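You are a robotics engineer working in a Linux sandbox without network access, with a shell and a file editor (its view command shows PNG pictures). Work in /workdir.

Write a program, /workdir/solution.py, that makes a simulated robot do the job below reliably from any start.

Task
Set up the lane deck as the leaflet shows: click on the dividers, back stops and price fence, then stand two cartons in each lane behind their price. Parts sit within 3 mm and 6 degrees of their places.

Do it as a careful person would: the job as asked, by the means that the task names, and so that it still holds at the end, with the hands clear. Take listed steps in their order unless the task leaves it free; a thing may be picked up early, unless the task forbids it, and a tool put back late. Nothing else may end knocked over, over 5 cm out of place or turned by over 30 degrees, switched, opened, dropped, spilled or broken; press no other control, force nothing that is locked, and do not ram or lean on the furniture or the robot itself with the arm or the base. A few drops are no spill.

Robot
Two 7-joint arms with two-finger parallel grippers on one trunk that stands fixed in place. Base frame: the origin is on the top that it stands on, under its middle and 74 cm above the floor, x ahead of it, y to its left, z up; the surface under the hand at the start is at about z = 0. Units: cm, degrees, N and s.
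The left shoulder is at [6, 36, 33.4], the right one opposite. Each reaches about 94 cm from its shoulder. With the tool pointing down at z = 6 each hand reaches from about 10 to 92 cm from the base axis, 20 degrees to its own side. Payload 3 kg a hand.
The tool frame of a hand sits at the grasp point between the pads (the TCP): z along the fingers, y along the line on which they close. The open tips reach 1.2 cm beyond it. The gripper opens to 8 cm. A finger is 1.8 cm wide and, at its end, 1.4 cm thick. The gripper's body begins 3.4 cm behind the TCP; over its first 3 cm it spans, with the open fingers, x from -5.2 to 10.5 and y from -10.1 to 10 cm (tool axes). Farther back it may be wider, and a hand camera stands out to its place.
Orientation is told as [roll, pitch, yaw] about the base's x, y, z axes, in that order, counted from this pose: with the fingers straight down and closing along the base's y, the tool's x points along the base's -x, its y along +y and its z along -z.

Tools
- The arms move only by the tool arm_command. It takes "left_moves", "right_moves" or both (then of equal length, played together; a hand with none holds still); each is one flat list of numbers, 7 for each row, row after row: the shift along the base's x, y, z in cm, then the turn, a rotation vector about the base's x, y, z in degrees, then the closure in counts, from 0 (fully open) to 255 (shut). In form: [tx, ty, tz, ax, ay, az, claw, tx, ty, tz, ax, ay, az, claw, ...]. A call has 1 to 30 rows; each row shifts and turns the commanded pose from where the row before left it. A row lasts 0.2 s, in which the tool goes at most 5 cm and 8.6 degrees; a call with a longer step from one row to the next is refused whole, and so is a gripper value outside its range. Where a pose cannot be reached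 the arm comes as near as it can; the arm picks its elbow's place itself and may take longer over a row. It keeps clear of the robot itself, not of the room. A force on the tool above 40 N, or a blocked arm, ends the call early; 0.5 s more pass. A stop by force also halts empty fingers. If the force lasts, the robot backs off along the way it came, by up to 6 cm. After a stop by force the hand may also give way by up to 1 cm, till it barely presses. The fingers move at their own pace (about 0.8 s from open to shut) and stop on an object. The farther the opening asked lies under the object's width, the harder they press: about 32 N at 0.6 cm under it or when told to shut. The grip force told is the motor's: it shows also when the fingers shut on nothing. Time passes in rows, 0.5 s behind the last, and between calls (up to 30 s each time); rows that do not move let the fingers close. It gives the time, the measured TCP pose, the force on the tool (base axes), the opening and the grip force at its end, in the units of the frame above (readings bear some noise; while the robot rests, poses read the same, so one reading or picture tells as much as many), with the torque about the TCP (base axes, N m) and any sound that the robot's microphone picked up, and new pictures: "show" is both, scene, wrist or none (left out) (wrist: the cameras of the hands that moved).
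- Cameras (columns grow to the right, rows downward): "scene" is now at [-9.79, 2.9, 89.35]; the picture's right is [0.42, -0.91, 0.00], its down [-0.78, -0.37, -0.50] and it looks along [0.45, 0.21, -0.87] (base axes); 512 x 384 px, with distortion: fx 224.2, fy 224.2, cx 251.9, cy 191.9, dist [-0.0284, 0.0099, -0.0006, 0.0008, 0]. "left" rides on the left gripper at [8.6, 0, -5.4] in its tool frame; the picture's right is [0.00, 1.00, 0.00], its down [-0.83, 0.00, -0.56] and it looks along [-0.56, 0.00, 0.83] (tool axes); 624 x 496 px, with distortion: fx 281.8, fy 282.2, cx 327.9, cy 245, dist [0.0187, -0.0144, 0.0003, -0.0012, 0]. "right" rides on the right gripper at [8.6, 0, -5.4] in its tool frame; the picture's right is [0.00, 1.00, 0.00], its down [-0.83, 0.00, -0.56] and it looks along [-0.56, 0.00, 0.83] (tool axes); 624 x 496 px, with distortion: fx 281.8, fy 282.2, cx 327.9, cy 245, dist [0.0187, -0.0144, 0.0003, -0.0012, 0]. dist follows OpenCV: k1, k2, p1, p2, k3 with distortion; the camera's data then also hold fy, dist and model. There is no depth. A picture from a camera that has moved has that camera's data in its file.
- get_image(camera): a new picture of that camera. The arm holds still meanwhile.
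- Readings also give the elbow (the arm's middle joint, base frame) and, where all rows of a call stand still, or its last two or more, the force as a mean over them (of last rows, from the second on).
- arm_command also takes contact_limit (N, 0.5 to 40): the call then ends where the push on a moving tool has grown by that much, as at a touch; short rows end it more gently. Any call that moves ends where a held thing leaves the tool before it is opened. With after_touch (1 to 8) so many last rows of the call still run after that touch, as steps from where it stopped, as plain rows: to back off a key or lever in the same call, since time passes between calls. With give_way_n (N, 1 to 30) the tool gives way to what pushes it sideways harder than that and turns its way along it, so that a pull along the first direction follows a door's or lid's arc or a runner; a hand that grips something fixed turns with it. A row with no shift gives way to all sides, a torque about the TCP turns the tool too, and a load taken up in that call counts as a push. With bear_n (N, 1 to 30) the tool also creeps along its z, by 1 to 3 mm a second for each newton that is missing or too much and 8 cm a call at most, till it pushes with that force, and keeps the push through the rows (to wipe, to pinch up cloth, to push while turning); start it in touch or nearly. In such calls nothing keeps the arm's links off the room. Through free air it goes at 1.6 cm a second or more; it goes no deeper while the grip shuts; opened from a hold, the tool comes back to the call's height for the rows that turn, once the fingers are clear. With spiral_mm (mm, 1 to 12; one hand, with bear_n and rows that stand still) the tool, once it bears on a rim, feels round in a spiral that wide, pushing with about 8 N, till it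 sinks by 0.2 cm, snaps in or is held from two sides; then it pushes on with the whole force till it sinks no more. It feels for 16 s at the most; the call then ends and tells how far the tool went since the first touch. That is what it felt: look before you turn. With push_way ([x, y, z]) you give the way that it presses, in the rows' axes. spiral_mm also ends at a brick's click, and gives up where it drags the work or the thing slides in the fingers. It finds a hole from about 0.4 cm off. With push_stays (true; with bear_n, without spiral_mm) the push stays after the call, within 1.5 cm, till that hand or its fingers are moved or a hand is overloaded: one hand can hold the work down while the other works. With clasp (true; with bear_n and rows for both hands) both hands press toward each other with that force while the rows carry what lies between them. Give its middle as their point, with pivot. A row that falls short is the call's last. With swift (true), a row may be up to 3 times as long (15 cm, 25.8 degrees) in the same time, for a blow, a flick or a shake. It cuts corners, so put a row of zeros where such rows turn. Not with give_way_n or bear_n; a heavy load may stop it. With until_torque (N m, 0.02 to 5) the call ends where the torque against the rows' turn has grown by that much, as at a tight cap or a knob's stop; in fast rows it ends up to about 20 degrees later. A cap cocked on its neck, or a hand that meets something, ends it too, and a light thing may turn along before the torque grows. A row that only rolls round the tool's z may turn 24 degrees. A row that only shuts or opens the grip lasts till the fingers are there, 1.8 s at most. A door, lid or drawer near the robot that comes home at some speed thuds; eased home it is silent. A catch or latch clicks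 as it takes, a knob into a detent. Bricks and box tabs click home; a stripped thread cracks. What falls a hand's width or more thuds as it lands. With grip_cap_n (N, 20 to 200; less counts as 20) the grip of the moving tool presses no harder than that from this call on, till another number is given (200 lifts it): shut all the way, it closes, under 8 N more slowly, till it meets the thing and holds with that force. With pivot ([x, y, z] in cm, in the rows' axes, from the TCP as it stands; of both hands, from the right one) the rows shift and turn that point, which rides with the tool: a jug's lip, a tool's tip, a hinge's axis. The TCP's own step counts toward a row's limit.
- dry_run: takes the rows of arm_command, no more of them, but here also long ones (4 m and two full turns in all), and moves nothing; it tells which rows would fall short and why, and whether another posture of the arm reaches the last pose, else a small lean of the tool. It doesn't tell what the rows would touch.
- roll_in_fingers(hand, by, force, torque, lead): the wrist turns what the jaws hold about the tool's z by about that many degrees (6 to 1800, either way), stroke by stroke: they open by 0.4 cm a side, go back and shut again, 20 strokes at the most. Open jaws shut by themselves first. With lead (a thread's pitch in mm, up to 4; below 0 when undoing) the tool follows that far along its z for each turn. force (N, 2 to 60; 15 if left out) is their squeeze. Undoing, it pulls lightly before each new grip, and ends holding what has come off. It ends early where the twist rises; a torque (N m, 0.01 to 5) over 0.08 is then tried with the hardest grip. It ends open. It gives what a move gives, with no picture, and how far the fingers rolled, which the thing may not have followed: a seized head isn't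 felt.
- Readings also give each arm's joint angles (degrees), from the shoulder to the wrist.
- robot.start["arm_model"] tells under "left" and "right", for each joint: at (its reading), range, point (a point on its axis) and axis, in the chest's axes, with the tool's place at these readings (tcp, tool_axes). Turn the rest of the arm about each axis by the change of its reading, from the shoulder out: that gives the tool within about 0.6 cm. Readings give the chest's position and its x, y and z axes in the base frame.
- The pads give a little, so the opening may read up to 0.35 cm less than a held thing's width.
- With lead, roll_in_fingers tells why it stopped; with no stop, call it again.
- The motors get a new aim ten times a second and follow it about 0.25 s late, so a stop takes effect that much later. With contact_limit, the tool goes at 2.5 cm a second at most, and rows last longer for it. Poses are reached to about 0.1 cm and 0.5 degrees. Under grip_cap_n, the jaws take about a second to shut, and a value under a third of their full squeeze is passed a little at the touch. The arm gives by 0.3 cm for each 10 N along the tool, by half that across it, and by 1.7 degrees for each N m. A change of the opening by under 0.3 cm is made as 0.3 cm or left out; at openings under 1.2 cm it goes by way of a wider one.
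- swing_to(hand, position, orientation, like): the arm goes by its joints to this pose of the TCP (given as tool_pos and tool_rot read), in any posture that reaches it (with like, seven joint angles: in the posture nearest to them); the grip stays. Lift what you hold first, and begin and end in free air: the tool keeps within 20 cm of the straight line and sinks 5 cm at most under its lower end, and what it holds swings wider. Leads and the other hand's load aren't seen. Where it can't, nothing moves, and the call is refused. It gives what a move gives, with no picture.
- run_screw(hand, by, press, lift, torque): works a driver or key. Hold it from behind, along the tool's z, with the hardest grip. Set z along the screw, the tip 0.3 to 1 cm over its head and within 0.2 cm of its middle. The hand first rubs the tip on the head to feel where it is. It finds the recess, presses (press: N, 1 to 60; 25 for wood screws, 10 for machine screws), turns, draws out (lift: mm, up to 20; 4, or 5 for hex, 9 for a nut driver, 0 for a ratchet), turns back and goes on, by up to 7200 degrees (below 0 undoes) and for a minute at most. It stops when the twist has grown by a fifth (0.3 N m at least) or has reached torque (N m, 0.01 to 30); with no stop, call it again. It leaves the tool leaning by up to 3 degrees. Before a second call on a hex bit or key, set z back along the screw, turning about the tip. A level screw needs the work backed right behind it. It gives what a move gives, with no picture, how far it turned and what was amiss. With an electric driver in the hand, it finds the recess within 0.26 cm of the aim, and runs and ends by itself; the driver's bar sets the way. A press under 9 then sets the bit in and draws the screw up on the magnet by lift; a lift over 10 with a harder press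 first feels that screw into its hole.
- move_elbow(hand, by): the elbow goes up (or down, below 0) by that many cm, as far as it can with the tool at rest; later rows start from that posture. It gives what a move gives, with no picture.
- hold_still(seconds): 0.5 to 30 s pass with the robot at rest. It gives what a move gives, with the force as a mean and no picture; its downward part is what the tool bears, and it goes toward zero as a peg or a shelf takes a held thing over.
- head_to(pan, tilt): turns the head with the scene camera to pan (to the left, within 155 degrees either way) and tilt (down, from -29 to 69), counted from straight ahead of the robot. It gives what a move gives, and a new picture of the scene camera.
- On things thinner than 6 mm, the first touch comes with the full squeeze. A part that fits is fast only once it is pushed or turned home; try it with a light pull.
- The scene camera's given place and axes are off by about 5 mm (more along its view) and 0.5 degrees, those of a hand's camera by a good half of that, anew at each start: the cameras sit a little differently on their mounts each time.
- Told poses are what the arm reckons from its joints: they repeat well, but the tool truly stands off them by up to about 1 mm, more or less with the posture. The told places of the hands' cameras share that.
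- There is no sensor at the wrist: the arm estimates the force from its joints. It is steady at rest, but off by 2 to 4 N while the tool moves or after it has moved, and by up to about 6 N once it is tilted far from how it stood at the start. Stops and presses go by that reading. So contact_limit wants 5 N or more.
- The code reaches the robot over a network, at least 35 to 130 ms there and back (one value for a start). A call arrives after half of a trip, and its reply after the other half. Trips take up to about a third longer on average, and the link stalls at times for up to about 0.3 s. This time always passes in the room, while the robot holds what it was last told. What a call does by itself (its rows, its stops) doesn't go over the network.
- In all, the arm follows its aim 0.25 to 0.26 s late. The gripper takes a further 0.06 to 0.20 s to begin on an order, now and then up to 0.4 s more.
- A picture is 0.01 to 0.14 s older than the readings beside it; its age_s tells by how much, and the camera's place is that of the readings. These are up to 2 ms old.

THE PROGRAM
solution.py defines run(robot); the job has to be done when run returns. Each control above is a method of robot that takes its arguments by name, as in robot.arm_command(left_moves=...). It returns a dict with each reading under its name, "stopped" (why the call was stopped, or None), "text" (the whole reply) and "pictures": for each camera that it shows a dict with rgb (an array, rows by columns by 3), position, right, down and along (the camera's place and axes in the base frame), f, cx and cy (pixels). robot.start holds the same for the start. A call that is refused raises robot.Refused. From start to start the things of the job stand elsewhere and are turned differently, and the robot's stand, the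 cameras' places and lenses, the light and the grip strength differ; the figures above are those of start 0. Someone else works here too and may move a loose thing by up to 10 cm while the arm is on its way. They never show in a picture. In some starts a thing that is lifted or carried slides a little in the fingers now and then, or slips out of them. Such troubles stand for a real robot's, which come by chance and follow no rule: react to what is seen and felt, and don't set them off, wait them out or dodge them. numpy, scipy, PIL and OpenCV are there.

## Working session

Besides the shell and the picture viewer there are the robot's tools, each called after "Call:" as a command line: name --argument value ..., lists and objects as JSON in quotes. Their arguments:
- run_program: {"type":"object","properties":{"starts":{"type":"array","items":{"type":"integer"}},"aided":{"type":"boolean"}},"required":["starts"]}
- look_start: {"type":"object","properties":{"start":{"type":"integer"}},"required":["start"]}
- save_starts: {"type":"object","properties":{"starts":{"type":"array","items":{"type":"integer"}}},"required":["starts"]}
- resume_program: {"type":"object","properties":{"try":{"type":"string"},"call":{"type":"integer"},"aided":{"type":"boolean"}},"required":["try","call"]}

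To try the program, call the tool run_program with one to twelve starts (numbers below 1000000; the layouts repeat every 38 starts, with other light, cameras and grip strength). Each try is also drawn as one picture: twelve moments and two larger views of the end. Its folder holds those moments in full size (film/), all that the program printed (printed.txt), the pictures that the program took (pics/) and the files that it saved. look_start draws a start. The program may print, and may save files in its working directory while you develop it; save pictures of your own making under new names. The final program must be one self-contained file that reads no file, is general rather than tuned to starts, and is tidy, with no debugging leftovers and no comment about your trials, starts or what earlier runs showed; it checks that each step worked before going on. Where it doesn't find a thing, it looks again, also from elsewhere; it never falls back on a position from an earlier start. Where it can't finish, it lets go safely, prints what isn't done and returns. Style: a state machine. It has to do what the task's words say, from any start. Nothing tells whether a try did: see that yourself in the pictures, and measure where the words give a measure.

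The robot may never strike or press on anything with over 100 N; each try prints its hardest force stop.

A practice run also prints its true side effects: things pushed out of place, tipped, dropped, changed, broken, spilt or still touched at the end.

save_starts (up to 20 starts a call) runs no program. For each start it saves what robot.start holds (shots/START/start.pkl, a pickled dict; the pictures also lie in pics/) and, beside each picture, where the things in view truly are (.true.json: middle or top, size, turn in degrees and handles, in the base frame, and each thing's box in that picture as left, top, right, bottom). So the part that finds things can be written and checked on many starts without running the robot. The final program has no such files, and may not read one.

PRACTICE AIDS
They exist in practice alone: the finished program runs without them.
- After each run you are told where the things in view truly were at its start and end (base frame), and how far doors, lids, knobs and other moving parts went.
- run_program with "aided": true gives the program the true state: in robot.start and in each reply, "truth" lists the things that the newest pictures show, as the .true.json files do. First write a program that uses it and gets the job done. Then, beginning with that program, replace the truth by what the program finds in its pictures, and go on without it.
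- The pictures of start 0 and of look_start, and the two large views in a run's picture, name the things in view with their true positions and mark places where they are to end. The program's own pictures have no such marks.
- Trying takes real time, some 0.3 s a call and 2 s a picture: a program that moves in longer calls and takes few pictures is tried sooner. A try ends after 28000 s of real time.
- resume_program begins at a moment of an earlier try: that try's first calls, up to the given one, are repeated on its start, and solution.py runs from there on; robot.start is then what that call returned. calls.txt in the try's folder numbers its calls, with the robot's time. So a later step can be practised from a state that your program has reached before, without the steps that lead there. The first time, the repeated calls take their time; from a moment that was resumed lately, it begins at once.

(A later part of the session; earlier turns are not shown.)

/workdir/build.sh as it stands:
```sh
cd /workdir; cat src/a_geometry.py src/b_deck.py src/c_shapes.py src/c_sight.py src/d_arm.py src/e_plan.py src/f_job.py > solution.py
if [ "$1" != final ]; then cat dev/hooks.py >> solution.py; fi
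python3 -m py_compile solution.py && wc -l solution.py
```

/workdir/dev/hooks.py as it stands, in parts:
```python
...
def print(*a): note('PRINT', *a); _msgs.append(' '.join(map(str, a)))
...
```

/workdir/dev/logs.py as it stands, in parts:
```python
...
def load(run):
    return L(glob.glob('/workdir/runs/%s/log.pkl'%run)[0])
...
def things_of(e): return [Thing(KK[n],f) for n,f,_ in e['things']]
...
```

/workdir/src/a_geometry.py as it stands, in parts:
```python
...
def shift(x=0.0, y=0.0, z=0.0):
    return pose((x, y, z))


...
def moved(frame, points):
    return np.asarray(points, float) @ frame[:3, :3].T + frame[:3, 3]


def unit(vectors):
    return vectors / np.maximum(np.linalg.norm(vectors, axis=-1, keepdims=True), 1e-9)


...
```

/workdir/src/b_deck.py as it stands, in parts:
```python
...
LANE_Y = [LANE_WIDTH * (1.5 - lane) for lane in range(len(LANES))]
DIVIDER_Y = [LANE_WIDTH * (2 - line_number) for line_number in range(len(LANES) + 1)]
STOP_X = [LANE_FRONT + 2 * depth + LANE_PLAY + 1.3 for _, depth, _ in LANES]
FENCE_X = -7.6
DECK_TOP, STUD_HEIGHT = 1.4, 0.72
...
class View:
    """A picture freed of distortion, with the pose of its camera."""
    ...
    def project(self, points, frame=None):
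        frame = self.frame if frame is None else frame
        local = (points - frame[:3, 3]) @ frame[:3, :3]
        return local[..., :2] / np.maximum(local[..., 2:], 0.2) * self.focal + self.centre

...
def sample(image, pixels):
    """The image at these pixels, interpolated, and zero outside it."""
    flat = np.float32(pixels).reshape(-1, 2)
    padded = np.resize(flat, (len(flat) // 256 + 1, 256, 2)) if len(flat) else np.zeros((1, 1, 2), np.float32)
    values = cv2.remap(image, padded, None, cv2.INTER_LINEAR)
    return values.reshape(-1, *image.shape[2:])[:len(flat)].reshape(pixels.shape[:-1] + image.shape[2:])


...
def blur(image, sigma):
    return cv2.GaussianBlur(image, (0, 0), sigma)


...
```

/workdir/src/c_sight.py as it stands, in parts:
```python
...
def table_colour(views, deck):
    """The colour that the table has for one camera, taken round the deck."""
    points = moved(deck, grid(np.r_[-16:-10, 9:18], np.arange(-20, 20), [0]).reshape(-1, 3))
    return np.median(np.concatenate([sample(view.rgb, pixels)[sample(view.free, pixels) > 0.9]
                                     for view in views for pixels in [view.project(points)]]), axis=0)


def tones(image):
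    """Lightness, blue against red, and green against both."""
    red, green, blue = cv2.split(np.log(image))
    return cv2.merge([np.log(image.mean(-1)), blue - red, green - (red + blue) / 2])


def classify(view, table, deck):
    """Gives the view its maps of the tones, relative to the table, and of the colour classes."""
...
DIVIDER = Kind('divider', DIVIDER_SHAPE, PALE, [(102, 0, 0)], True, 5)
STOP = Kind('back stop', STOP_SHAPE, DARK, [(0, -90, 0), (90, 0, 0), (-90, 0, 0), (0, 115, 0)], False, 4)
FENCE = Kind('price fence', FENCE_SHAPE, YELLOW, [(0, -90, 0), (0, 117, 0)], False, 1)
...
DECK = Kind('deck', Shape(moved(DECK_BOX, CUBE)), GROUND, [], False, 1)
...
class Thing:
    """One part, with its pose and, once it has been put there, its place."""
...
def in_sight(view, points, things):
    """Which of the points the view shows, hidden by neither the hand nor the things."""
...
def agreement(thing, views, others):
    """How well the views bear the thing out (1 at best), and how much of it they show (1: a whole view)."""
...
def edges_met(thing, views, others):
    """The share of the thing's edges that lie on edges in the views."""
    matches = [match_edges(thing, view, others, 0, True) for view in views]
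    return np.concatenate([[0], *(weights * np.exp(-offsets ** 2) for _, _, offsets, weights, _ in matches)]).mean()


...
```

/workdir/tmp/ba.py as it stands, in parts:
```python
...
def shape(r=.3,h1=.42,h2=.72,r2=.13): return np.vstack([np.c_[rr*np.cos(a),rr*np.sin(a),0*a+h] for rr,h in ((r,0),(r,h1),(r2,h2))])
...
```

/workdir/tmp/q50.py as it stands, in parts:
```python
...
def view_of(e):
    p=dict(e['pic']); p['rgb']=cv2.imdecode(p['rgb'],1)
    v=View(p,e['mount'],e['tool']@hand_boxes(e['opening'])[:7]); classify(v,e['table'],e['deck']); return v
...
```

View /workdir/runs/047_start1033/film.png

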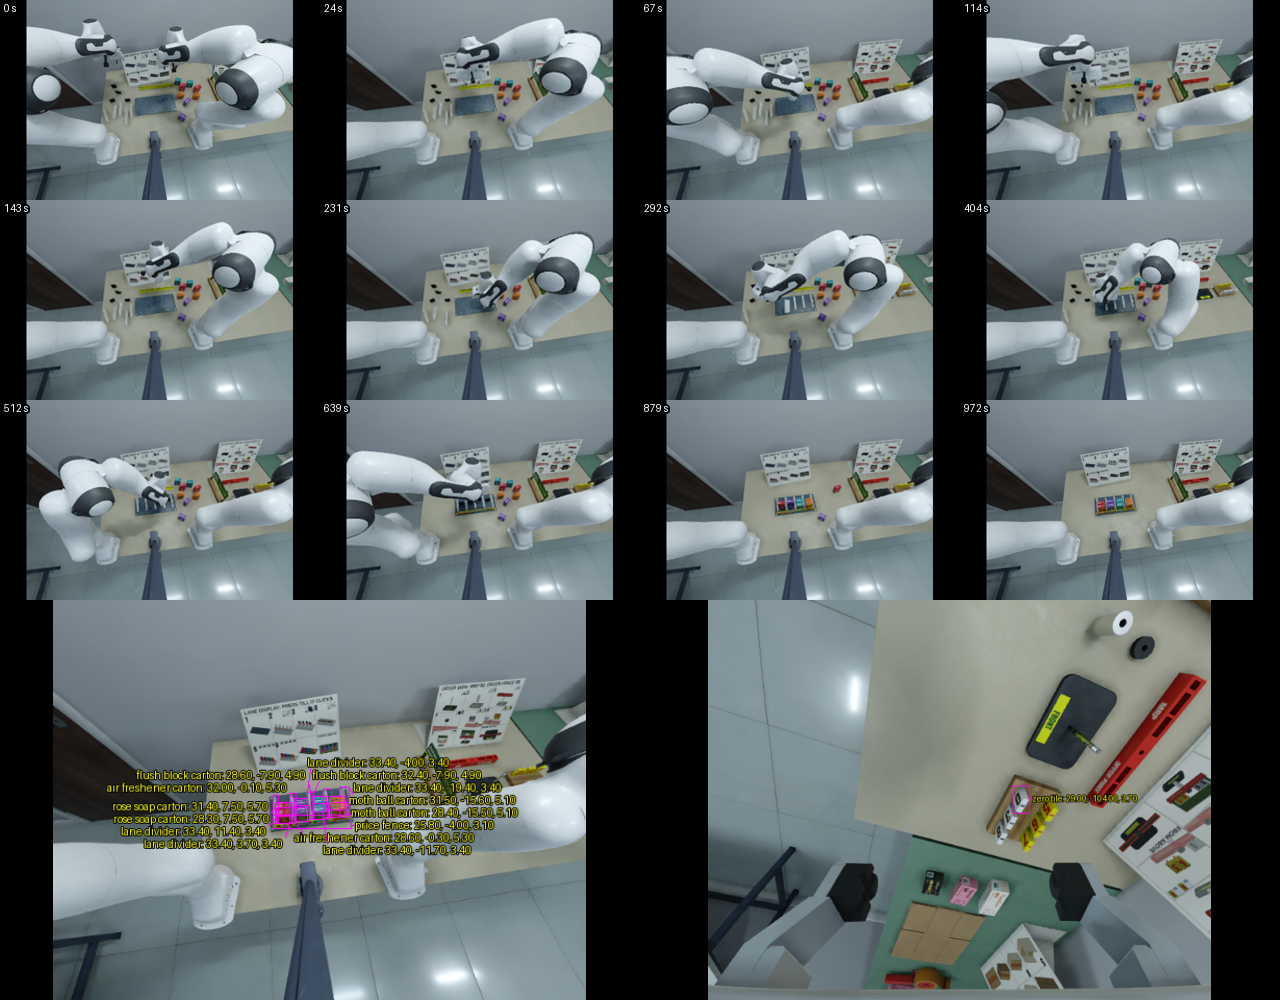

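```bash
cd /workdir && sh build.sh
```

```text
2411 solution.py
```

Call:
run_program --starts '[1033,1038]' --aided true

```text
start 1033: the program ran to its end; ended at 849 s after 515 calls; force stops 0; side effects: none; picture: runs/048_start1033/film.png
truly, at the start (base frame, cm): rose soap carton middle [44.7, -31.0, 4.3], turned -98.0 degrees; rose soap carton middle [41.0, -44.0, 4.3], turned -83.0 degrees; air freshener carton middle [16.3, -24.1, 3.9], turned -129.0 degrees; air freshener carton middle [29.1, -31.3, 3.9], turned -55.0 degrees; flush block carton middle [52.1, -28.4, 3.5], turned -108.0 degrees; flush block carton middle [48.1, -39.1, 3.5], turned -105.0 degrees; moth ball carton middle [36.3, -27.4, 3.7], turned -88.0 degrees; moth ball carton middle [33.7, -41.0, 3.7], turned -109.0 degrees; lane divider middle [27.1, 38.8, 2.0], turned -71.0 degrees; lane divider middle [29.5, 31.3, 2.0], turned -95.0 degrees; lane divider middle [32.3, 26.5, 2.0], turned -94.0 degrees; lane divider middle [23.0, 21.4, 2.0], turned -91.0 degrees; lane divider middle [29.4, 17.2, 2.0], turned -91.0 degrees; back stop middle [41.4, 34.1, 2.8], turned -64.0 degrees; back stop middle [40.0, 20.2, 2.8], turned -86.0 degrees; back stop middle [57.1, 33.2, 2.8], turned -86.0 degrees
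truly, at the end (base frame, cm): rose soap carton middle [31.4, 7.5, 5.7], turned -90.0 degrees; rose soap carton middle [28.2, 7.6, 5.7], turned -90.0 degrees; air freshener carton middle [28.5, -0.3, 5.3], turned 90.0 degrees; air freshener carton middle [32.0, -0.2, 5.3], turned -89.0 degrees; flush block carton middle [32.5, -7.9, 4.9], turned -91.0 degrees; flush block carton middle [28.6, -8.0, 4.9], turned -90.0 degrees; moth ball carton middle [31.6, -15.6, 5.1], turned -90.0 degrees; moth ball carton middle [28.4, -15.7, 5.1], turned -90.0 degrees; lane divider middle [33.4, 11.4, 3.4], turned -90.0 degrees; lane divider middle [33.4, -4.0, 3.4], turned -90.0 degrees; lane divider middle [33.4, -19.4, 3.4], turned -90.0 degrees; lane divider middle [33.4, 3.7, 3.4], turned -90.0 degrees; lane divider middle [33.4, -11.7, 3.4], turned -90.0 degrees; back stop middle [34.3, 7.6, 4.2], turned -90.0 degrees; back stop middle [34.7, -15.5, 4.2], turned -90.0 degrees; back stop middle [35.1, -0.1, 4.2], turned -90.0 degrees
price fence: it had to be pushed into the open | divider: it slipped from the fingers | the lane deck is set up cpu 145

start 1038: the program ran to its end; ended at 867 s after 516 calls; force stops 0; side effects: none; picture: runs/048_start1038/film.png
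truly, at the start (base frame, cm): rose soap carton middle [44.4, -2.1, 4.3], turned -102.0 degrees; rose soap carton middle [43.4, -16.4, 4.3], turned -56.0 degrees; air freshener carton middle [16.1, -3.8, 3.9], turned -94.0 degrees; air freshener carton middle [22.3, -9.6, 3.9], turned -94.0 degrees; flush block carton middle [55.3, -6.3, 3.5], turned -114.0 degrees; flush block carton middle [50.7, -17.3, 3.5], turned -92.0 degrees; moth ball carton middle [33.0, -2.4, 3.7], turned 133.0 degrees; moth ball carton middle [36.6, -13.7, 3.7], turned -75.0 degrees; lane divider middle [21.6, 63.4, 2.0], turned -74.0 degrees; lane divider middle [28.4, 56.8, 2.0], turned -93.0 degrees; lane divider middle [30.9, 51.5, 2.0], turned -81.0 degrees; lane divider middle [31.4, 46.8, 2.0], turned -91.0 degrees; lane divider middle [36.2, 43.4, 2.0], turned -89.0 degrees; back stop middle [39.0, 62.4, 2.8], turned -101.0 degrees; back stop middle [43.4, 50.9, 2.8], turned -81.0 degrees; back stop middle [48.2, 61.0, 2.8], turned -79.0 degrees
truly, at the end (base frame, cm): rose soap carton middle [31.3, 32.6, 5.7], turned -90.0 degrees; rose soap carton middle [28.2, 32.6, 5.7], turned -90.0 degrees; air freshener carton middle [28.5, 24.9, 5.3], turned -90.0 degrees; air freshener carton middle [32.0, 24.9, 5.3], turned -89.0 degrees; flush block carton middle [28.6, 17.2, 4.9], turned -90.0 degrees; flush block carton middle [32.5, 17.1, 4.9], turned -90.0 degrees; moth ball carton middle [31.5, 9.4, 5.1], turned 90.0 degrees; moth ball carton middle [28.3, 9.5, 5.1], turned -90.0 degrees; lane divider middle [33.4, 21.0, 3.4], turned -90.0 degrees; lane divider middle [33.4, 13.3, 3.4], turned -90.0 degrees; lane divider middle [33.4, 5.6, 3.4], turned -90.0 degrees;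 lane divider middle [33.4, 36.4, 3.4], turned -90.0 degrees; lane divider middle [33.4, 28.7, 3.4], turned -90.0 degrees; back stop middle [34.3, 32.6, 4.2], turned -90.0 degrees; back stop middle [34.7, 9.5, 4.2], turned -90.0 degrees; back stop middle [35.1, 24.9, 4.2], turned -91.0 degrees
price fence: it had to be pushed into the open | price fence: it slipped from the fingers | moth ball carton: it slipped from the fingers | the lane deck is set up cpu 127
```

```bash
cd /workdir && sh build.sh final && cmp solution.py bak/final_18.py && cmp solution.py runs/047_start1033/solution.py && echo same
```

```text
2345 solution.py
same
```

Call:
run_program --starts '[1039,1040,1041,1042,1043,1044]' --aided false

```text
start 1039: the program ran to its end; ended at 591 s after 386 calls; force stops 0; side effects: none; picture: runs/049_start1039/film.png
truly, at the start (base frame, cm): rose soap carton middle [43.9, -5.0, 4.3], turned -93.0 degrees; rose soap carton middle [37.1, -19.4, 4.3], turned -88.0 degrees; air freshener carton middle [19.8, 6.7, 3.9], turned -100.0 degrees; air freshener carton middle [25.7, -18.0, 3.9], turned -99.0 degrees; flush block carton middle [59.2, 0.1, 3.5], turned -116.0 degrees; flush block carton middle [50.4, -12.0, 3.5], turned -91.0 degrees; moth ball carton middle [45.8, 4.5, 3.7], turned -77.0 degrees; moth ball carton middle [33.9, -9.6, 3.7], turned 17.0 degrees; lane divider middle [20.0, 61.3, 2.0], turned -101.0 degrees; lane divider middle [32.1, 56.0, 2.0], turned -92.0 degrees; lane divider middle [30.6, 52.0, 2.0], turned -89.0 degrees; lane divider middle [25.5, 47.3, 2.0], turned -92.0 degrees; lane divider middle [32.4, 42.9, 2.0], turned -85.0 degrees; back stop middle [41.3, 61.9, 2.8], turned -112.0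 degrees; back stop middle [44.3, 46.6, 2.8], turned -115.0 degrees; back stop middle [49.8, 55.1, 2.8], turned -79.0 degrees
truly, at the end (base frame, cm): rose soap carton middle [43.9, -5.0, 4.3], turned -93.0 degrees; rose soap carton middle [37.1, -19.4, 4.3], turned -88.0 degrees; air freshener carton middle [19.8, 6.7, 3.9], turned -100.0 degrees; air freshener carton middle [25.7, -18.0, 3.9], turned -99.0 degrees; flush block carton middle [59.2, 0.1, 3.5], turned -116.0 degrees; flush block carton middle [50.4, -12.0, 3.5], turned -91.0 degrees; moth ball carton middle [45.8, 4.5, 3.7], turned -77.0 degrees; moth ball carton middle [33.9, -9.6, 3.7], turned 17.0 degrees; lane divider middle [33.4, 36.4, 3.4], turned -90.0 degrees; lane divider middle [33.4, 21.0, 3.4], turned -90.0 degrees; lane divider middle [33.4, 13.3, 3.4], turned -90.0 degrees; lane divider middle [33.4, 28.7, 3.4], turned -90.0 degrees; lane divider middle [33.4, 5.6, 3.4], turned -90.0 degrees; back stop middle [41.3, 61.9, 2.8], turned -112.0 degrees; back stop middle [44.3, 46.6, 2.8], turned -115.0 degrees; back stop middle [49.8, 55.1, 2.8], turned -79.0 degrees
divider: it slipped from the fingers
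divider: it slipped from the fingers
the divider 2 is off its place
the divider 4 is off its place
the divider 3 is off its place
the divider 5 is off its place
the divider 1 is off its place
5 divider not found
no way to set the divider 5
5 divider not found
no way to set the divider 5
5 divider not found
no way to set the divider 5
5 divider not found
no way to set the divider 5
not done: divider 5, divider 4, divider 3, divider 2, divider 1, back stop 4, back stop 3, back stop 2, back stop 1, price fence, rear flush block carton, rear moth ball carton, rear air freshener carton, rear rose soap carton, front flush block carton, front moth ball carton, front air freshener carton, front rose soap carton

start 1040: the program ran to its end; ended at 851 s after 518 calls; force stops 0; side effects: none; picture: runs/049_start1040/film.png
truly, at the start (base frame, cm): rose soap carton middle [42.3, -23.4, 4.3], turned 143.0 degrees; rose soap carton middle [55.8, -30.0, 4.3], turned -75.0 degrees; air freshener carton middle [25.6, -23.6, 3.9], turned -94.0 degrees; air freshener carton middle [13.4, -22.7, 3.9], turned -85.0 degrees; flush block carton middle [48.8, -20.0, 3.5], turned -90.0 degrees; flush block carton middle [37.5, -43.3, 3.5], turned -99.0 degrees; moth ball carton middle [35.0, -24.5, 3.7], turned -111.0 degrees; moth ball carton middle [33.6, -34.9, 3.7], turned 9.0 degrees; lane divider middle [39.8, 43.0, 2.0], turned -93.0 degrees; lane divider middle [28.3, 37.7, 2.0], turned -104.0 degrees; lane divider middle [34.1, 32.2, 2.0], turned -91.0 degrees; lane divider middle [26.6, 26.6, 2.0], turned -89.0 degrees; lane divider middle [32.4, 22.9, 2.0], turned -86.0 degrees; back stop middle [55.9, 26.7, 2.8], turned -103.0 degrees; back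 stop middle [44.2, 25.9, 2.8], turned -91.0 degrees; back stop middle [62.5, 29.3, 2.8], turned -115.0 degrees
truly, at the end (base frame, cm): rose soap carton middle [31.2, 12.6, 5.7], turned 90.0 degrees; rose soap carton middle [28.2, 12.6, 5.7], turned -90.0 degrees; air freshener carton middle [31.9, 4.8, 5.3], turned -90.0 degrees; air freshener carton middle [28.3, 4.8, 5.3], turned -90.0 degrees; flush block carton middle [32.5, -2.8, 4.9], turned -90.0 degrees; flush block carton middle [28.7, -2.8, 4.9], turned -90.0 degrees; moth ball carton middle [31.6, -10.5, 5.1], turned -90.0 degrees; moth ball carton middle [28.4, -10.5, 5.1], turned 90.0 degrees; lane divider middle [33.4, -14.4, 3.4], turned -90.0 degrees; lane divider middle [33.4, 16.4, 3.4], turned -90.0 degrees; lane divider middle [33.4, 1.0, 3.4], turned -90.0 degrees; lane divider middle [33.4, 8.7, 3.4], turned -90.0 degrees; lane divider middle [33.4, -6.7, 3.4], turned -90.0 degrees; back stop middle [34.7, -10.5, 4.2], turned -90.0 degrees; price fence middle [25.8, 1.0, 3.1], turned -90.0 degrees; zero tile middle [29.0, -99.0, 3.7], turned -90.0 degrees
price fence: it had to be pushed into the open
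the lane deck is set up

start 1041: the program ran to its end; ended at 703 s after 433 calls; force stops 0; side effects: none; picture: runs/049_start1041/film.png
truly, at the start (base frame, cm): rose soap carton middle [51.9, -16.6, 4.3], turned -79.0 degrees; rose soap carton middle [42.2, -27.4, 4.3], turned -148.0 degrees; air freshener carton middle [27.3, -24.9, 3.9], turned -70.0 degrees; air freshener carton middle [32.8, -37.8, 3.9], turned -76.0 degrees; flush block carton middle [51.8, -26.2, 3.5], turned -84.0 degrees; flush block carton middle [44.4, -34.6, 3.5], turned -81.0 degrees; moth ball carton middle [20.7, -22.9, 3.7], turned -77.0 degrees; moth ball carton middle [34.1, -29.8, 3.7], turned -85.0 degrees; lane divider middle [25.3, 45.3, 2.0], turned -90.0 degrees; lane divider middle [27.7, 39.0, 2.0], turned -102.0 degrees; lane divider middle [28.9, 32.8, 2.0], turned -84.0 degrees; lane divider middle [30.3, 26.4, 2.0], turned -93.0 degrees; lane divider middle [30.0, 21.5, 2.0], turned -92.0 degrees; back stop middle [44.6, 41.2, 2.8], turned -62.0 degrees; back stop middle [42.7, 32.7, 2.8], turned -63.0 degrees; back stop middle [56.8, 34.9, 2.8], turned -121.0 degrees
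truly, at the end (base frame, cm): rose soap carton middle [31.4, 12.6, 5.7], turned -90.0 degrees; rose soap carton middle [28.2, 12.7, 5.7], turned -91.0 degrees; air freshener carton middle [31.8, 4.9, 5.3], turned -90.0 degrees; air freshener carton middle [28.4, 4.9, 5.3], turned -90.0 degrees; flush block carton middle [32.5, -2.9, 4.9], turned -90.0 degrees; flush block carton middle [28.6, -2.8, 4.9], turned -90.0 degrees; moth ball carton middle [28.2, -10.6, 5.1], turned -90.0 degrees; moth ball carton middle [31.6, -10.6, 5.1], turned -90.0 degrees; lane divider middle [33.4, 16.4, 3.4], turned -90.0 degrees; lane divider middle [33.4, 8.7, 3.4], turned -90.0 degrees; lane divider middle [33.4, 1.0, 3.4], turned -90.0 degrees; lane divider middle [33.4, -6.7, 3.4], turned -90.0 degrees; lane divider middle [33.4, -14.4, 3.4], turned -90.0 degrees; back stop middle [34.3, 12.6, 4.2], turned -90.0 degrees; back stop middle [35.9, -2.9, 4.2], turned -89.0 degrees; back stop middle [35.1, 4.8, 4.2], turned -90.0 degrees
the lane deck is set up

start 1042: the program ran to its end; ended at 911 s after 543 calls; force stops 0; side effects: none; picture: runs/049_start1042/film.png
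truly, at the start (base frame, cm): rose soap carton middle [44.2, -6.5, 4.3], turned -87.0 degrees; rose soap carton middle [43.3, -14.6, 4.3], turned -172.0 degrees; air freshener carton middle [24.3, -3.0, 3.9], turned -110.0 degrees; air freshener carton middle [21.5, -17.4, 3.9], turned -90.0 degrees; flush block carton middle [50.4, -6.5, 3.5], turned -86.0 degrees; flush block carton middle [50.9, -14.4, 3.5], turned -89.0 degrees; moth ball carton middle [35.1, -2.6, 3.7], turned -102.0 degrees; moth ball carton middle [34.6, -15.4, 3.7], turned -72.0 degrees; lane divider middle [32.9, 57.5, 2.0], turned -108.0 degrees; lane divider middle [30.0, 52.0, 2.0], turned -88.0 degrees; lane divider middle [29.2, 47.8, 2.0], turned -92.0 degrees; lane divider middle [31.1, 42.7, 2.0], turned -92.0 degrees; back stop middle [42.6, 57.4, 2.8], turned -104.0 degrees; back stop middle [42.2, 47.3, 2.8], turned -93.0 degrees; back stop middle [58.6, 47.7, 2.8], turned -83.0 degrees; back stop middle [58.3, 37.4, 2.8], turned -66.0 degrees
truly, at the end (base frame, cm): rose soap carton middle [31.3, 32.6, 5.7], turned -90.0 degrees; rose soap carton middle [28.2, 32.6, 5.7], turned -90.0 degrees; air freshener carton middle [31.9, 24.9, 5.3], turned -90.0 degrees; air freshener carton middle [28.5, 24.9, 5.3], turned -90.0 degrees; flush block carton middle [32.5, 17.2, 4.9], turned -90.0 degrees; flush block carton middle [28.6, 17.2, 4.9], turned -90.0 degrees; moth ball carton middle [31.6, 9.4, 5.1], turned -90.0 degrees; moth ball carton middle [28.3, 9.4, 5.1], turned -90.0 degrees; lane divider middle [33.4, 36.4, 3.4], turned -90.0 degrees; lane divider middle [33.4, 5.6, 3.4], turned -90.0 degrees; lane divider middle [33.4, 13.3, 3.4], turned -90.0 degrees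; lane divider middle [33.4, 28.7, 3.4], turned -90.0 degrees; lane divider middle [33.4, 21.0, 3.4], turned -90.0 degrees; back stop middle [35.1, 24.8, 4.2], turned -89.0 degrees; back stop middle [34.7, 9.4, 4.2], turned -89.0 degrees; back stop middle [35.9, 17.1, 4.2], turned -90.0 degrees
the lane deck is set up

start 1043: the program ran to its end; ended at 859 s after 509 calls; force stops 0; side effects: none; picture: runs/049_start1043/film.png
truly, at the start (base frame, cm): rose soap carton middle [43.9, -26.0, 4.3], turned -87.0 degrees; rose soap carton middle [43.1, -38.0, 4.3], turned -67.0 degrees; air freshener carton middle [19.8, -24.9, 3.9], turned -68.0 degrees; air freshener carton middle [24.3, -37.3, 3.9], turned -94.0 degrees; flush block carton middle [49.4, -26.1, 3.5], turned -85.0 degrees; flush block carton middle [54.3, -34.4, 3.5], turned -105.0 degrees; moth ball carton middle [35.7, -27.2, 3.7], turned -74.0 degrees; moth ball carton middle [36.9, -39.1, 3.7], turned 104.0 degrees; lane divider middle [41.0, 43.1, 2.0], turned -99.0 degrees; lane divider middle [26.4, 38.8, 2.0], turned -65.0 degrees; lane divider middle [30.8, 32.0, 2.0], turned -85.0 degrees; lane divider middle [30.9, 27.7, 2.0], turned -90.0 degrees; lane divider middle [24.7, 23.0, 2.0], turned -76.0 degrees; back stop middle [42.1, 35.7, 2.8], turned -102.0 degrees; back stop middle [42.8, 24.3, 2.8], turned -71.0 degrees; back stop middle [55.0, 32.6, 2.8], turned -82.0 degrees
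truly, at the end (base frame, cm): rose soap carton middle [31.3, 12.5, 5.7], turned -90.0 degrees; rose soap carton middle [28.3, 12.6, 5.7], turned -90.0 degrees; air freshener carton middle [31.9, 4.8, 5.3], turned -90.0 degrees; air freshener carton middle [28.4, 4.8, 5.3], turned -90.0 degrees; flush block carton middle [32.6, -2.9, 4.9], turned -91.0 degrees; flush block carton middle [28.6, -2.7, 4.9], turned -90.0 degrees; moth ball carton middle [31.7, -10.5, 5.1], turned -94.0 degrees; moth ball carton middle [28.4, -10.6, 5.1], turned 90.0 degrees; lane divider middle [33.4, -14.4, 3.4], turned -90.0 degrees; lane divider middle [33.4, 16.4, 3.4], turned -90.0 degrees; lane divider middle [33.4, -6.7, 3.4], turned -90.0 degrees; lane divider middle [33.4, 1.0, 3.4], turned -90.0 degrees; lane divider middle [33.4, 8.7, 3.4], turned -90.0 degrees; back stop middle [35.1, 4.9, 4.2], turned -90.0 degrees; back stop middle [34.7, -10.5, 4.2], turned -90.0 degrees; back stop middle [35.9, -2.8, 4.2], turned -90.0 degrees
divider: it slipped from the fingers
rose soap carton: it slipped from the fingers
the rear moth ball carton is off its place
the lane deck is set up

start 1044: the program ran to its end; ended at 734 s after 485 calls; force stops 0; side effects: none; picture: runs/049_start1044/film.png
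truly, at the start (base frame, cm): rose soap carton middle [36.1, -8.1, 4.3], turned -153.0 degrees; rose soap carton middle [34.7, -15.1, 4.3], turned -94.0 degrees; air freshener carton middle [16.5, -8.5, 3.9], turned -49.0 degrees; air freshener carton middle [9.3, -19.8, 3.9], turned -96.0 degrees; flush block carton middle [43.6, -8.3, 3.5], turned -95.0 degrees; flush block carton middle [44.1, -19.8, 3.5], turned -99.0 degrees; moth ball carton middle [26.8, -7.6, 3.7], turned -91.0 degrees; moth ball carton middle [27.5, -19.1, 3.7], turned -87.0 degrees; lane divider middle [27.4, 56.2, 2.0], turned -85.0 degrees; lane divider middle [24.4, 52.0, 2.0], turned -86.0 degrees; lane divider middle [25.0, 46.1, 2.0], turned -88.0 degrees; lane divider middle [28.6, 42.2, 2.0], turned -87.0 degrees; lane divider middle [26.3, 38.1, 2.0], turned -87.0 degrees; back stop middle [38.4, 55.9, 2.8], turned -74.0 degrees; back stop middle [38.1, 42.8, 2.8], turned -83.0 degrees; back stop middle [49.1, 53.2, 2.8], turned -101.0 degrees
truly, at the end (base frame, cm): rose soap carton middle [26.3, 27.6, 5.7], turned -90.0 degrees; rose soap carton middle [23.3, 27.6, 5.7], turned -90.0 degrees; air freshener carton middle [27.0, 19.8, 5.3], turned -89.0 degrees; air freshener carton middle [23.6, 19.9, 5.3], turned -90.0 degrees; flush block carton middle [27.5, 12.3, 4.9], turned -90.0 degrees; flush block carton middle [23.6, 12.2, 4.9], turned -90.0 degrees; moth ball carton middle [26.6, 4.5, 5.1], turned -90.0 degrees; moth ball carton middle [23.2, 4.4, 5.1], turned -90.0 degrees; lane divider middle [28.4, 0.6, 3.4], turned -90.0 degrees; lane divider middle [28.4, 8.3, 3.4], turned -90.0 degrees; lane divider middle [28.4, 31.4, 3.4], turned -90.0 degrees; lane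 divider middle [28.4, 16.0, 3.4], turned -91.0 degrees; lane divider middle [28.4, 23.7, 3.4], turned -90.0 degrees; back stop middle [30.1, 19.9, 4.2], turned -91.0 degrees; back stop middle [30.9, 12.2, 4.2], turned -90.0 degrees; back stop middle [29.7, 4.5, 4.2], turned -90.0 degrees
the lane deck is set up
```

```bash
cd /workdir; ls runs/049_start1039/pics | grep png | tr '\n' ' '; sed -n 1,76p src/c_sight.py; sed -n '/^class View/,/^def /p' src/b_deck.py src/a_geometry.py | head -80
```

```text
000_left.png 000_right.png 000_scene.png 008_scene.png 013_right.png 016_right.png 020_right.png 023_right.png 027_right.png 030_right.png 033_right.png 037_right.png 040_right.png 043_right.png 052_left.png 055_left.png 059_left.png 062_left.png 065_left.png 069_left.png 072_left.png 076_left.png 079_left.png 082_left.png 087_left.png 093_left.png 108_left.png 114_left.png 128_left.png 138_left.png 141_left.png 145_left.png 150_left.png 153_left.png 158_left.png 164_left.png 175_left.png 180_left.png 192_left.png 202_left.png 205_left.png 209_left.png 213_left.png 216_left.png 222_left.png 227_left.png 238_left.png 242_left.png 245_left.png 248_left.png 251_left.png 255_left.png 258_left.png 261_left.png 264_left.png 272_right.png 275_right.png 278_right.png 281_right.png 284_right.png 287_right.png 294_left.png 297_left.png 300_left.png 303_left.png 307_left.png 310_left.png 317_right.png 320_right.png 324_right.png 327_right.png 330_right.png 333_right.png 340_left.png 343_left.png 346_left.png 349_left.png 352_left.png 355_left.png 363_right.png 366_right.png 369_right.png 372_right.png 375_right.png 378_right.png 385_left.png 388_left.png 391_left.png 394_left.png 397_left.png 400_left.png 407_right.png 410_right.png 413_right.png 416_right.png 419_right.png 422_right.png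 

# ---------------------------------------------------------------------------------------- seeing the parts

RED, PURPLE, TEAL, ORANGE, PALE, DARK, YELLOW, GROUND, DECK_BLUE = range(9)
# How each colour shows beside the table's: its share, and the means, spreads and correlations of its three tones.
PAINTS = [
    (RED, 0.42, (-0.77, -0.748, -0.429), (0.32, 0.448, 0.245), (0.69, 0.62, 0.94)),
    (RED, 0.18, (-0.27, -0.617, -0.587), (0.33, 0.391, 0.278), (0.89, 0.85, 0.98)),
    (PURPLE, 0.36, (-0.46, 0.346, -0.423), (0.42, 0.106, 0.174), (-0.10, 0.58, -0.78)),
    (PURPLE, 0.14, (-0.66, 0.543, -0.724), (0.35, 0.099, 0.174), (0.08, -0.25, -0.78)),
    (PURPLE, 0.11, (-0.38, 0.121, -0.102), (0.24, 0.058, 0.075), (0.11, -0.12, -0.59)),
    (TEAL, 0.43, (-0.77, 0.733, 0.257), (0.35, 0.400, 0.159), (-0.38, -0.43, 0.96)),
    (TEAL, 0.17, (-0.18, 1.120, 0.363), (0.25, 0.444, 0.200), (-0.77, -0.78, 0.98)),
    (ORANGE, 0.41, (-0.63, -1.389, 0.116), (0.34, 0.388, 0.126), (0.40, 0.25, -0.69)),
    (ORANGE, 0.19, (-0.19, -0.246, -0.052), (0.44, 0.278, 0.035), (0.11, -0.63, -0.21)),
    (PALE, 1.41, (-0.02, 0.169, -0.029), (0.20, 0.037, 0.013), (0.03, -0.40, -0.42)),
    (PALE, 0.09, (-0.57, 0.176, -0.014), (0.30, 0.080, 0.020), (-0.24, -0.36, -0.08)),
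    (PALE, 1.00, (0.00, 0.207, -0.034), (0.23, 0.025, 0.012), (-0.25, -0.52, -0.19)),
    (PALE, 0.30, (-0.53, 0.238, -0.014), (0.23, 0.045, 0.016), (-0.28, -0.41, -0.02)),
    (DARK, 0.58, (-1.67, 0.061, 0.010), (0.38, 0.066, 0.024), (-0.23, 0.03, -0.45)),
    (DARK, 0.29, (-1.31, 0.261, -0.030), (0.38, 0.057, 0.020), (0.03, -0.10, -0.38)),
    (DARK, 0.13, (-2.13, 0.175, -0.008), (0.39, 0.120, 0.048), (0.22, -0.06, -0.18)),
    (YELLOW, 0.40, (-0.39, -1.442, 0.746), (0.29, 0.592, 0.291), (0.55, -0.54, -0.98)),
    (GROUND, 2.79, (0.02, 0.013, -0.007), (0.16, 0.025, 0.012), (0.42, -0.39, -0.50)),
    (GROUND, 0.18, (-0.54, -0.052, 0.018), (0.26, 0.041, 0.019), (0.35, -0.50, -0.46)),
    (GROUND, 0.03, (-0.96, -0.065, 0.011), (0.43, 0.097, 0.025), (0.33, -0.44, -0.19)),
    (DECK_BLUE, 1.25, (-0.38, 0.455, -0.015), (0.16, 0.083, 0.021), (-0.74, -0.69, 0.78)),
    (DECK_BLUE, 0.90, (-0.88, 0.558, -0.010), (0.26, 0.068, 0.019), (-0.07, -0.15, 0.38)),
    (DECK_BLUE, 0.20, (0.00, 0.300, -0.040), (0.22, 0.050, 0.018), (-0.85, -0.60, 0.50)),
    (DECK_BLUE, 0.25, (-1.20, 0.340, 0.008), (0.30, 0.186, 0.028), (0.28, -0.19, -0.59))]
ON_TABLE = np.array([1.0, 1.0, 0.002, 0.02, 0.02, 10.0])
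ANYHOW = np.array([1.0, 1.0, 1.0, 15.0, 15.0, 15.0])
# The stages of a fit: how far from an edge its match may lie, and whether plain edges count, not only colour classes.
COARSE, FINE = ((0.6, False), (0.4, False), (0.25, False)), ((0.15, True), (0.1, True), (0.1, True))


def ramp(values, none, full):
    return np.clip((values - none) / (full - none), 0, 1)


def table_colour(views, deck):
    """The colour that the table has for one camera, taken round the deck."""
    points = moved(deck, grid(np.r_[-16:-10, 9:18], np.arange(-20, 20), [0]).reshape(-1, 3))
    return np.median(np.concatenate([sample(view.rgb, pixels)[sample(view.free, pixels) > 0.9]
                                     for view in views for pixels in [view.project(points)]]), axis=0)


def tones(image):
    """Lightness, blue against red, and green against both."""
    red, green, blue = cv2.split(np.log(image))
    return cv2.merge([np.log(image.mean(-1)), blue - red, green - (red + blue) / 2])


def classify(view, table, deck):
    """Gives the view its maps of the tones, relative to the table, and of the colour classes."""
    relative = np.float32(view.rgb / table)
    view.tones, smooth = tones(blur(relative, 0.6) + 0.15), tones(blur(relative, 0.8) + 0.04)
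    odds = np.zeros((9, *view.free.shape), np.float32)
    for colour, share, mean, spread, (a, b, c) in PAINTS:
        whiten = inverse(np.linalg.cholesky(np.array([[1, a, b], [a, 1, c], [b, c, 1]]) * np.outer(spread, spread)))
        distance = cv2.transform(cv2.transform(smooth, np.c_[whiten, -whiten @ mean]) ** 2, np.ones((1, 3)))
        odds[colour] += share * np.linalg.det(whiten) * np.exp(-np.minimum(distance, 80) / 2)
    on_deck = np.zeros_like(view.free)
    view.fill(on_deck, moved(deck @ DECK_BOX, CUBE), 1)
    odds[GROUND] = odds[GROUND] * (1 - 0.95 * cv2.erode(on_deck, np.ones((7, 7))))
    odds[GROUND] += odds[DECK_BLUE] * (0.05 + 0.95 * cv2.dilate(on_deck, np.ones((7, 7))))
    classes = odds[:DECK_BLUE] / (odds[:DECK_BLUE].sum(0) + 0.003) * ramp(np.float32(view.rgb.max(-1)), 254, 248)
    # Print on a carton counts as the colour round it. Blur widens strong colours by a pixel, and narrows dark ones.
    classes[:PALE] = [cv2.erode(cv2.dilate(blur(one, 0.7), np.ones((5, 5))), np.ones((7, 7))) for one in classes[:PALE]]
    classes[PALE:] *= 1 - classes[:PALE].max(0)
    dark = cv2.dilate(classes[DARK], np.ones((3, 3))) * (1 - classes[:PALE].max(0))
    classes[PALE:] *= np.minimum(1, (1 - dark) / (1.001 - classes[DARK]))
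    classes[DARK] = dark
    view.classes = cv2.merge(list(np.uint8(255 * classes.clip(0, 1))))

class View:
    """A picture freed of distortion, with the pose of its camera."""

    def __init__(self, picture, mount=np.eye(4), hand=()):
        self.focal = np.array([picture['f'], picture.get('fy', picture['f'])])
        self.centre = np.array([picture['cx'], picture['cy']])
        lens = np.array([[self.focal[0], 0, self.centre[0]], [0, self.focal[1], self.centre[1]], [0, 0, 1]])
        self.size = picture['rgb'].shape[1::-1]
        maps = cv2.initUndistortRectifyMap(lens, np.array(picture.get('dist', [0.0] * 5), float), None, lens,
                                           self.size, cv2.CV_32FC1)
        self.rgb = cv2.remap(np.uint8(picture['rgb']), *maps, cv2.INTER_CUBIC, borderMode=cv2.BORDER_REPLICATE)
        axes = Rotation.from_matrix(np.array([picture['right'], picture['down'], picture['along']]).T)
        self.told = pose(picture['position'], axes.as_matrix())
        self.frame = self.told @ mount
        self.free = np.zeros(self.size[::-1], np.float32)
        self.free[5:-5, 5:-5] = 1
        for part in hand:
            self.fill(self.free, moved(part, CUBE), 0)
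        self.free = cv2.erode(self.free, np.ones((5, 5)))

    @property
    def eye(self):
        return self.frame[:3, 3]

    def project(self, points, frame=None):
        frame = self.frame if frame is None else frame
        local = (points - frame[:3, 3]) @ frame[:3, :3]
        return local[..., :2] / np.maximum(local[..., 2:], 0.2) * self.focal + self.centre

    def rays(self, pixels):
        flat = (pixels - self.centre) / self.focal
        return np.concatenate([flat, np.ones_like(flat[..., :1])], -1) @ self.frame[:3, :3].T

    def colours(self, pixels):
        return sample(self.classes, pixels) / np.float32(255)

    def fill(self, image, points, value):
        """Paints the outline of a convex body."""
        corners = np.clip(self.project(points), -20000, 20000)
        cv2.fillConvexPoly(image, cv2.convexHull(np.int32(np.round(corners * 16))), value, shift=4)


def sample(image, pixels):
```

```bash
cd /workdir && cat > tmp/q68.py <<'EOF'
from dev.logs import *
import json
np.set_printoptions(suppress=True,linewidth=220,precision=2)
D='runs/049_start1039/pics/'
def V(n):
    p=json.load(open(D+n+'.json')); p['rgb']=cv2.imread(D+n+'.png')[...,::-1].copy(); return View(p)
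deck=shift(33.4,21,0)
def views(names,cal):
    cv=[V(n) for n in cal]; t=table_colour(cv,deck); out=[V(n) for n in names]
    for v in out: classify(v,t,deck)
    return out,t
LC=['052_left','055_left','059_left','062_left','065_left','069_left','072_left','076_left','079_left','082_left']
RC=['013_right','016_right','020_right','023_right','027_right','030_right','033_right','037_right','040_right','043_right']
if __name__=='__main__':
    L_,t=views(['242_left','245_left','248_left','227_left'],LC); R_,t2=views(['272_right'],RC); print(t,t2)
    T=[Thing(DIVIDER,deck@shift(0,y,DECK_TOP)) for y in DIVIDER_Y]+[Thing(DECK,deck)]
    for th in T[:5]: print([np.round(agreement(th,[v],[o for o in T if o is not th]),2) for v in L_+R_])
    S_=[L_[0],L_[1],R_[0]]
    im=np.vstack([np.hstack([v.rgb for v in S_]),np.hstack([np.uint8(cls(v).clip(0,255)) for v in S_])])
    cv2.imwrite('tmp/m.png',cv2.resize(im[...,::-1],None,fx=.8,fy=.8))
EOF
python3 -m tmp.q68
```

```text
[114. 118.  99.] [110. 113.  97.]
[array([0.3 , 0.86]), array([0.19, 0.9 ]), array([0.43, 0.84]), array([0.12, 0.99]), array([-0.26,  0.84])]
[array([0.25, 0.8 ]), array([0.13, 0.87]), array([0.2 , 0.78]), array([0.13, 0.86]), array([-0.33,  0.78])]
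[array([0.07, 1.  ]), array([0.19, 0.81]), array([0.02, 1.  ]), array([-0.02,  0.24]), array([-0.18,  1.  ])]
[array([0.11, 0.81]), array([0.18, 1.  ]), array([0.03, 0.79]), array([0., 0.]), array([-0.06,  0.79])]
[array([0.35, 0.86]), array([0.06, 0.79]), array([0.25, 0.84]), array([0., 0.]), array([-0.07,  0.84])]
```

View /workdir/tmp/m.png

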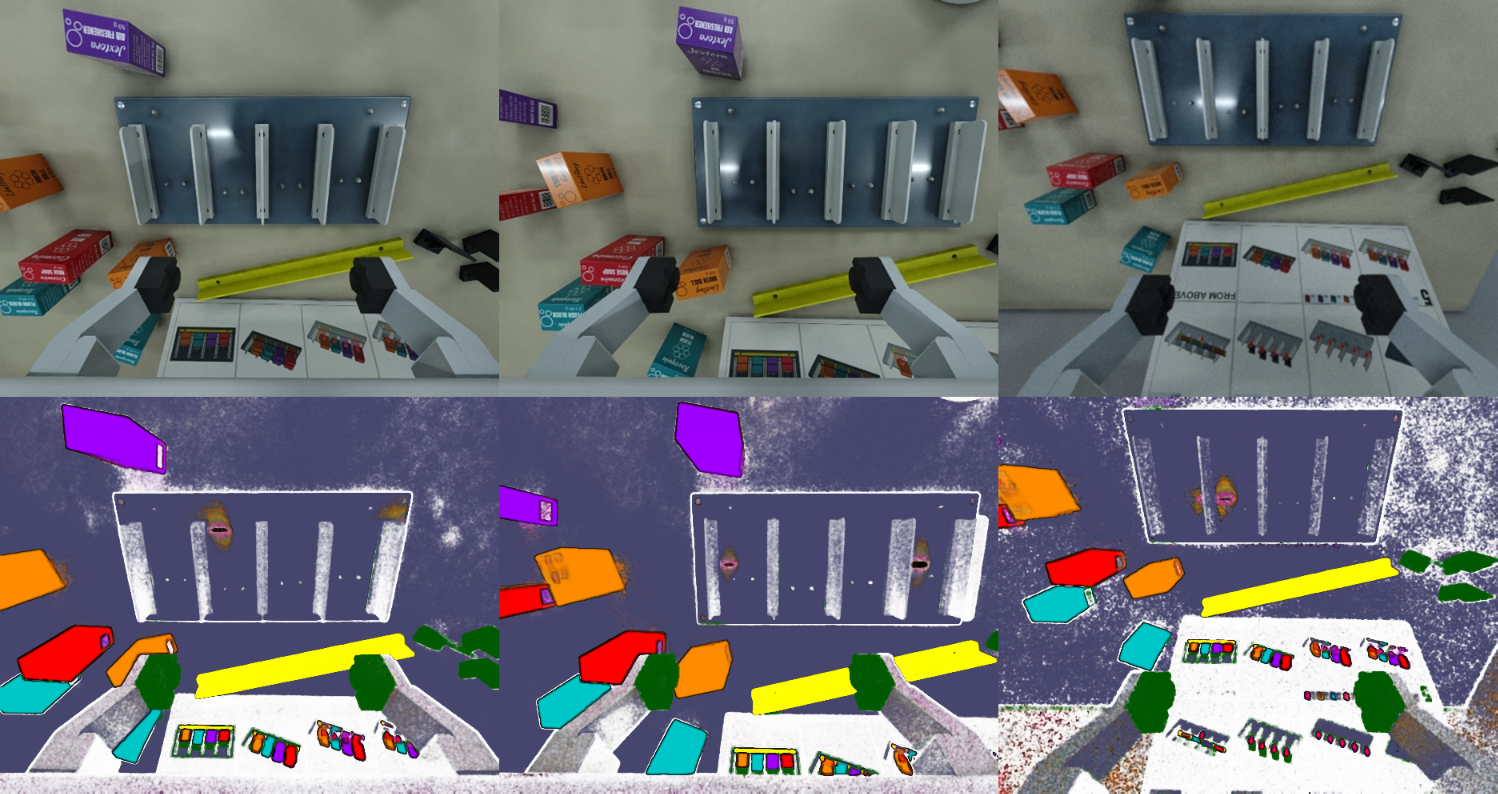

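```bash
cd /workdir && cat > tmp/q69.py <<'EOF'
from tmp.q68 import *
def tone(v,t,th,T):
    sm=tones(blur(np.float32(v.rgb/t),0.8)+0.04); k=th.kind
    p,n=moved(th.frame,k.shape.faces[:,0]),k.shape.faces[:,1]@th.frame[:3,:3].T
    s=(unit(v.eye-p)*n).sum(1)>.3; s[s]=in_sight(v,p[s],T); return sample(sm,v.project(p[s]))
L_,t=views(['242_left','245_left','248_left'],LC)
T=[Thing(DIVIDER,deck@shift(0,y,DECK_TOP)) for y in DIVIDER_Y]+[Thing(DECK,deck)]
x=np.concatenate([tone(v,t,th,T) for v in L_ for th in T[:5]]); print('tones',np.percentile(x,[15,50,85],axis=0))
print('1039',[np.round([agreement(th,L_,[o for o in T if o is not th])[0],edges_met(th,L_,[o for o in T if o is not th])],2) for th in T[:5]])
A=[Thing(DIVIDER,deck@shift(0,y,DECK_TOP)) for y in LANE_Y]+[Thing(STOP,deck@shift(x,y,DECK_TOP)) for x,y in zip(STOP_X,LANE_Y)]+[Thing(FENCE,deck@shift(FENCE_X,0,DECK_TOP))]
print('absent',[np.round(agreement(a,L_,T)[0],2) for a in A])
for run in sorted(glob.glob('runs/04[56]_start*')):
    E=load(run[5:]); g=[i for i,e in enumerate(E) if e['name']=='inspect'][:3]; e=E[g[0]]; T=things_of(e); vs=[view_of(E[i]) for i in g]; d=e['deck']
    P=[t for t,(n,f,p) in zip(T,e['things']) if p and n=='divider']
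    x=np.concatenate([tone(v,e['table'],th,T) for v in vs for th in P])
    A=[Thing(DIVIDER,d@shift(0,y,DECK_TOP)) for y in LANE_Y]+[Thing(STOP,d@shift(x_,y,DECK_TOP)) for x_,y in zip(STOP_X,LANE_Y)]+[Thing(FENCE,d@shift(FENCE_X,0,DECK_TOP))]
    print(run[5:],np.median(x,0),'there',np.array([agreement(th,vs,[o for o in T if o is not th])[0] for th in P]),'absent',np.array([agreement(a,vs,T)[0] for a in A]))
EOF
timeout 200 python3 -m tmp.q69
```

```text
tones [[-0.21  0.24 -0.06]
 [ 0.01  0.26 -0.05]
 [ 0.17  0.31 -0.04]]
1039 [array([0.3 , 0.22]), array([0.19, 0.25]), array([0.08, 0.25]), array([0.11, 0.23]), array([0.23, 0.32])]
absent [np.float64(-0.45), np.float64(-0.49), np.float64(-0.44), np.float64(-0.48), np.float64(-0.41), np.float64(-0.47), np.float64(-0.43), np.float64(-0.46), np.float64(-0.48)]
045_start108 [ 0.02  0.18 -0.03] there [0.95 0.96 0.92 0.96 0.92] absent [-0.33 -0.3  -0.47 -0.32 -0.32 -0.3  -0.41 -0.36 -0.45]
045_start109 [-0.03  0.19 -0.04] there [0.95 0.95 0.97 0.96 0.94] absent [-0.35 -0.4  -0.47 -0.41 -0.3  -0.3  -0.33 -0.36 -0.44]
045_start110 [ 0.01  0.2  -0.04] there [0.97 0.95 0.95 0.93 0.96] absent [-0.44 -0.4  -0.49 -0.39 -0.39 -0.39 -0.43 -0.4  -0.48]
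045_start111 [-0.01  0.18 -0.03] there [0.93 0.91 0.97 0.96 0.97] absent [-0.38 -0.32 -0.39 -0.4  -0.35 -0.34 -0.43 -0.37 -0.46]
045_start112 [ 0.04  0.21 -0.04] there [0.97 0.93 0.94 0.94 0.92] absent [-0.44 -0.46 -0.49 -0.44 -0.38 -0.43 -0.42 -0.41 -0.49]
045_start113 [ 0.02  0.18 -0.02] there [0.97 0.94 0.96 0.98 0.97] absent [-0.35 -0.34 -0.49 -0.38 -0.33 -0.36 -0.39 -0.38 -0.46]
046_start114 [-0.01  0.2  -0.04] there [0.67 0.62 0.7  0.6  0.68] absent [-0.43 -0.37 -0.43 -0.36 -0.4  -0.32 -0.41 -0.36 -0.46]
046_start115 [ 0.05  0.21 -0.04] there [0.96 0.94 0.94 0.95 0.95] absent [-0.43 -0.43 -0.49 -0.41 -0.38 -0.41 -0.44 -0.39 -0.49]
046_start116 [ 0.05  0.21 -0.04] there [0.96 0.94 0.94 0.98 0.94] absent [-0.42 -0.42 -0.49 -0.37 -0.38 -0.4  -0.44 -0.37 -0.48]
046_start117 [ 0.07  0.24 -0.03] there [0.89 0.83 0.58 0.59 0.71] absent [-0.44 -0.43 -0.5  -0.43 -0.41 -0.45 -0.46 -0.44 -0.48]
046_start118 [ 0.03  0.22 -0.04] there [0.94 0.94 0.97 0.94 0.93] absent [-0.43 -0.44 -0.49 -0.39 -0.38 -0.42 -0.42 -0.4  -0.49]
046_start119 [ 0.02  0.23 -0.05] there [0.71 0.8  0.7  0.67 0.75] absent [-0.45 -0.43 -0.44 -0.46 -0.39 -0.42 -0.43 -0.41 -0.49]
```

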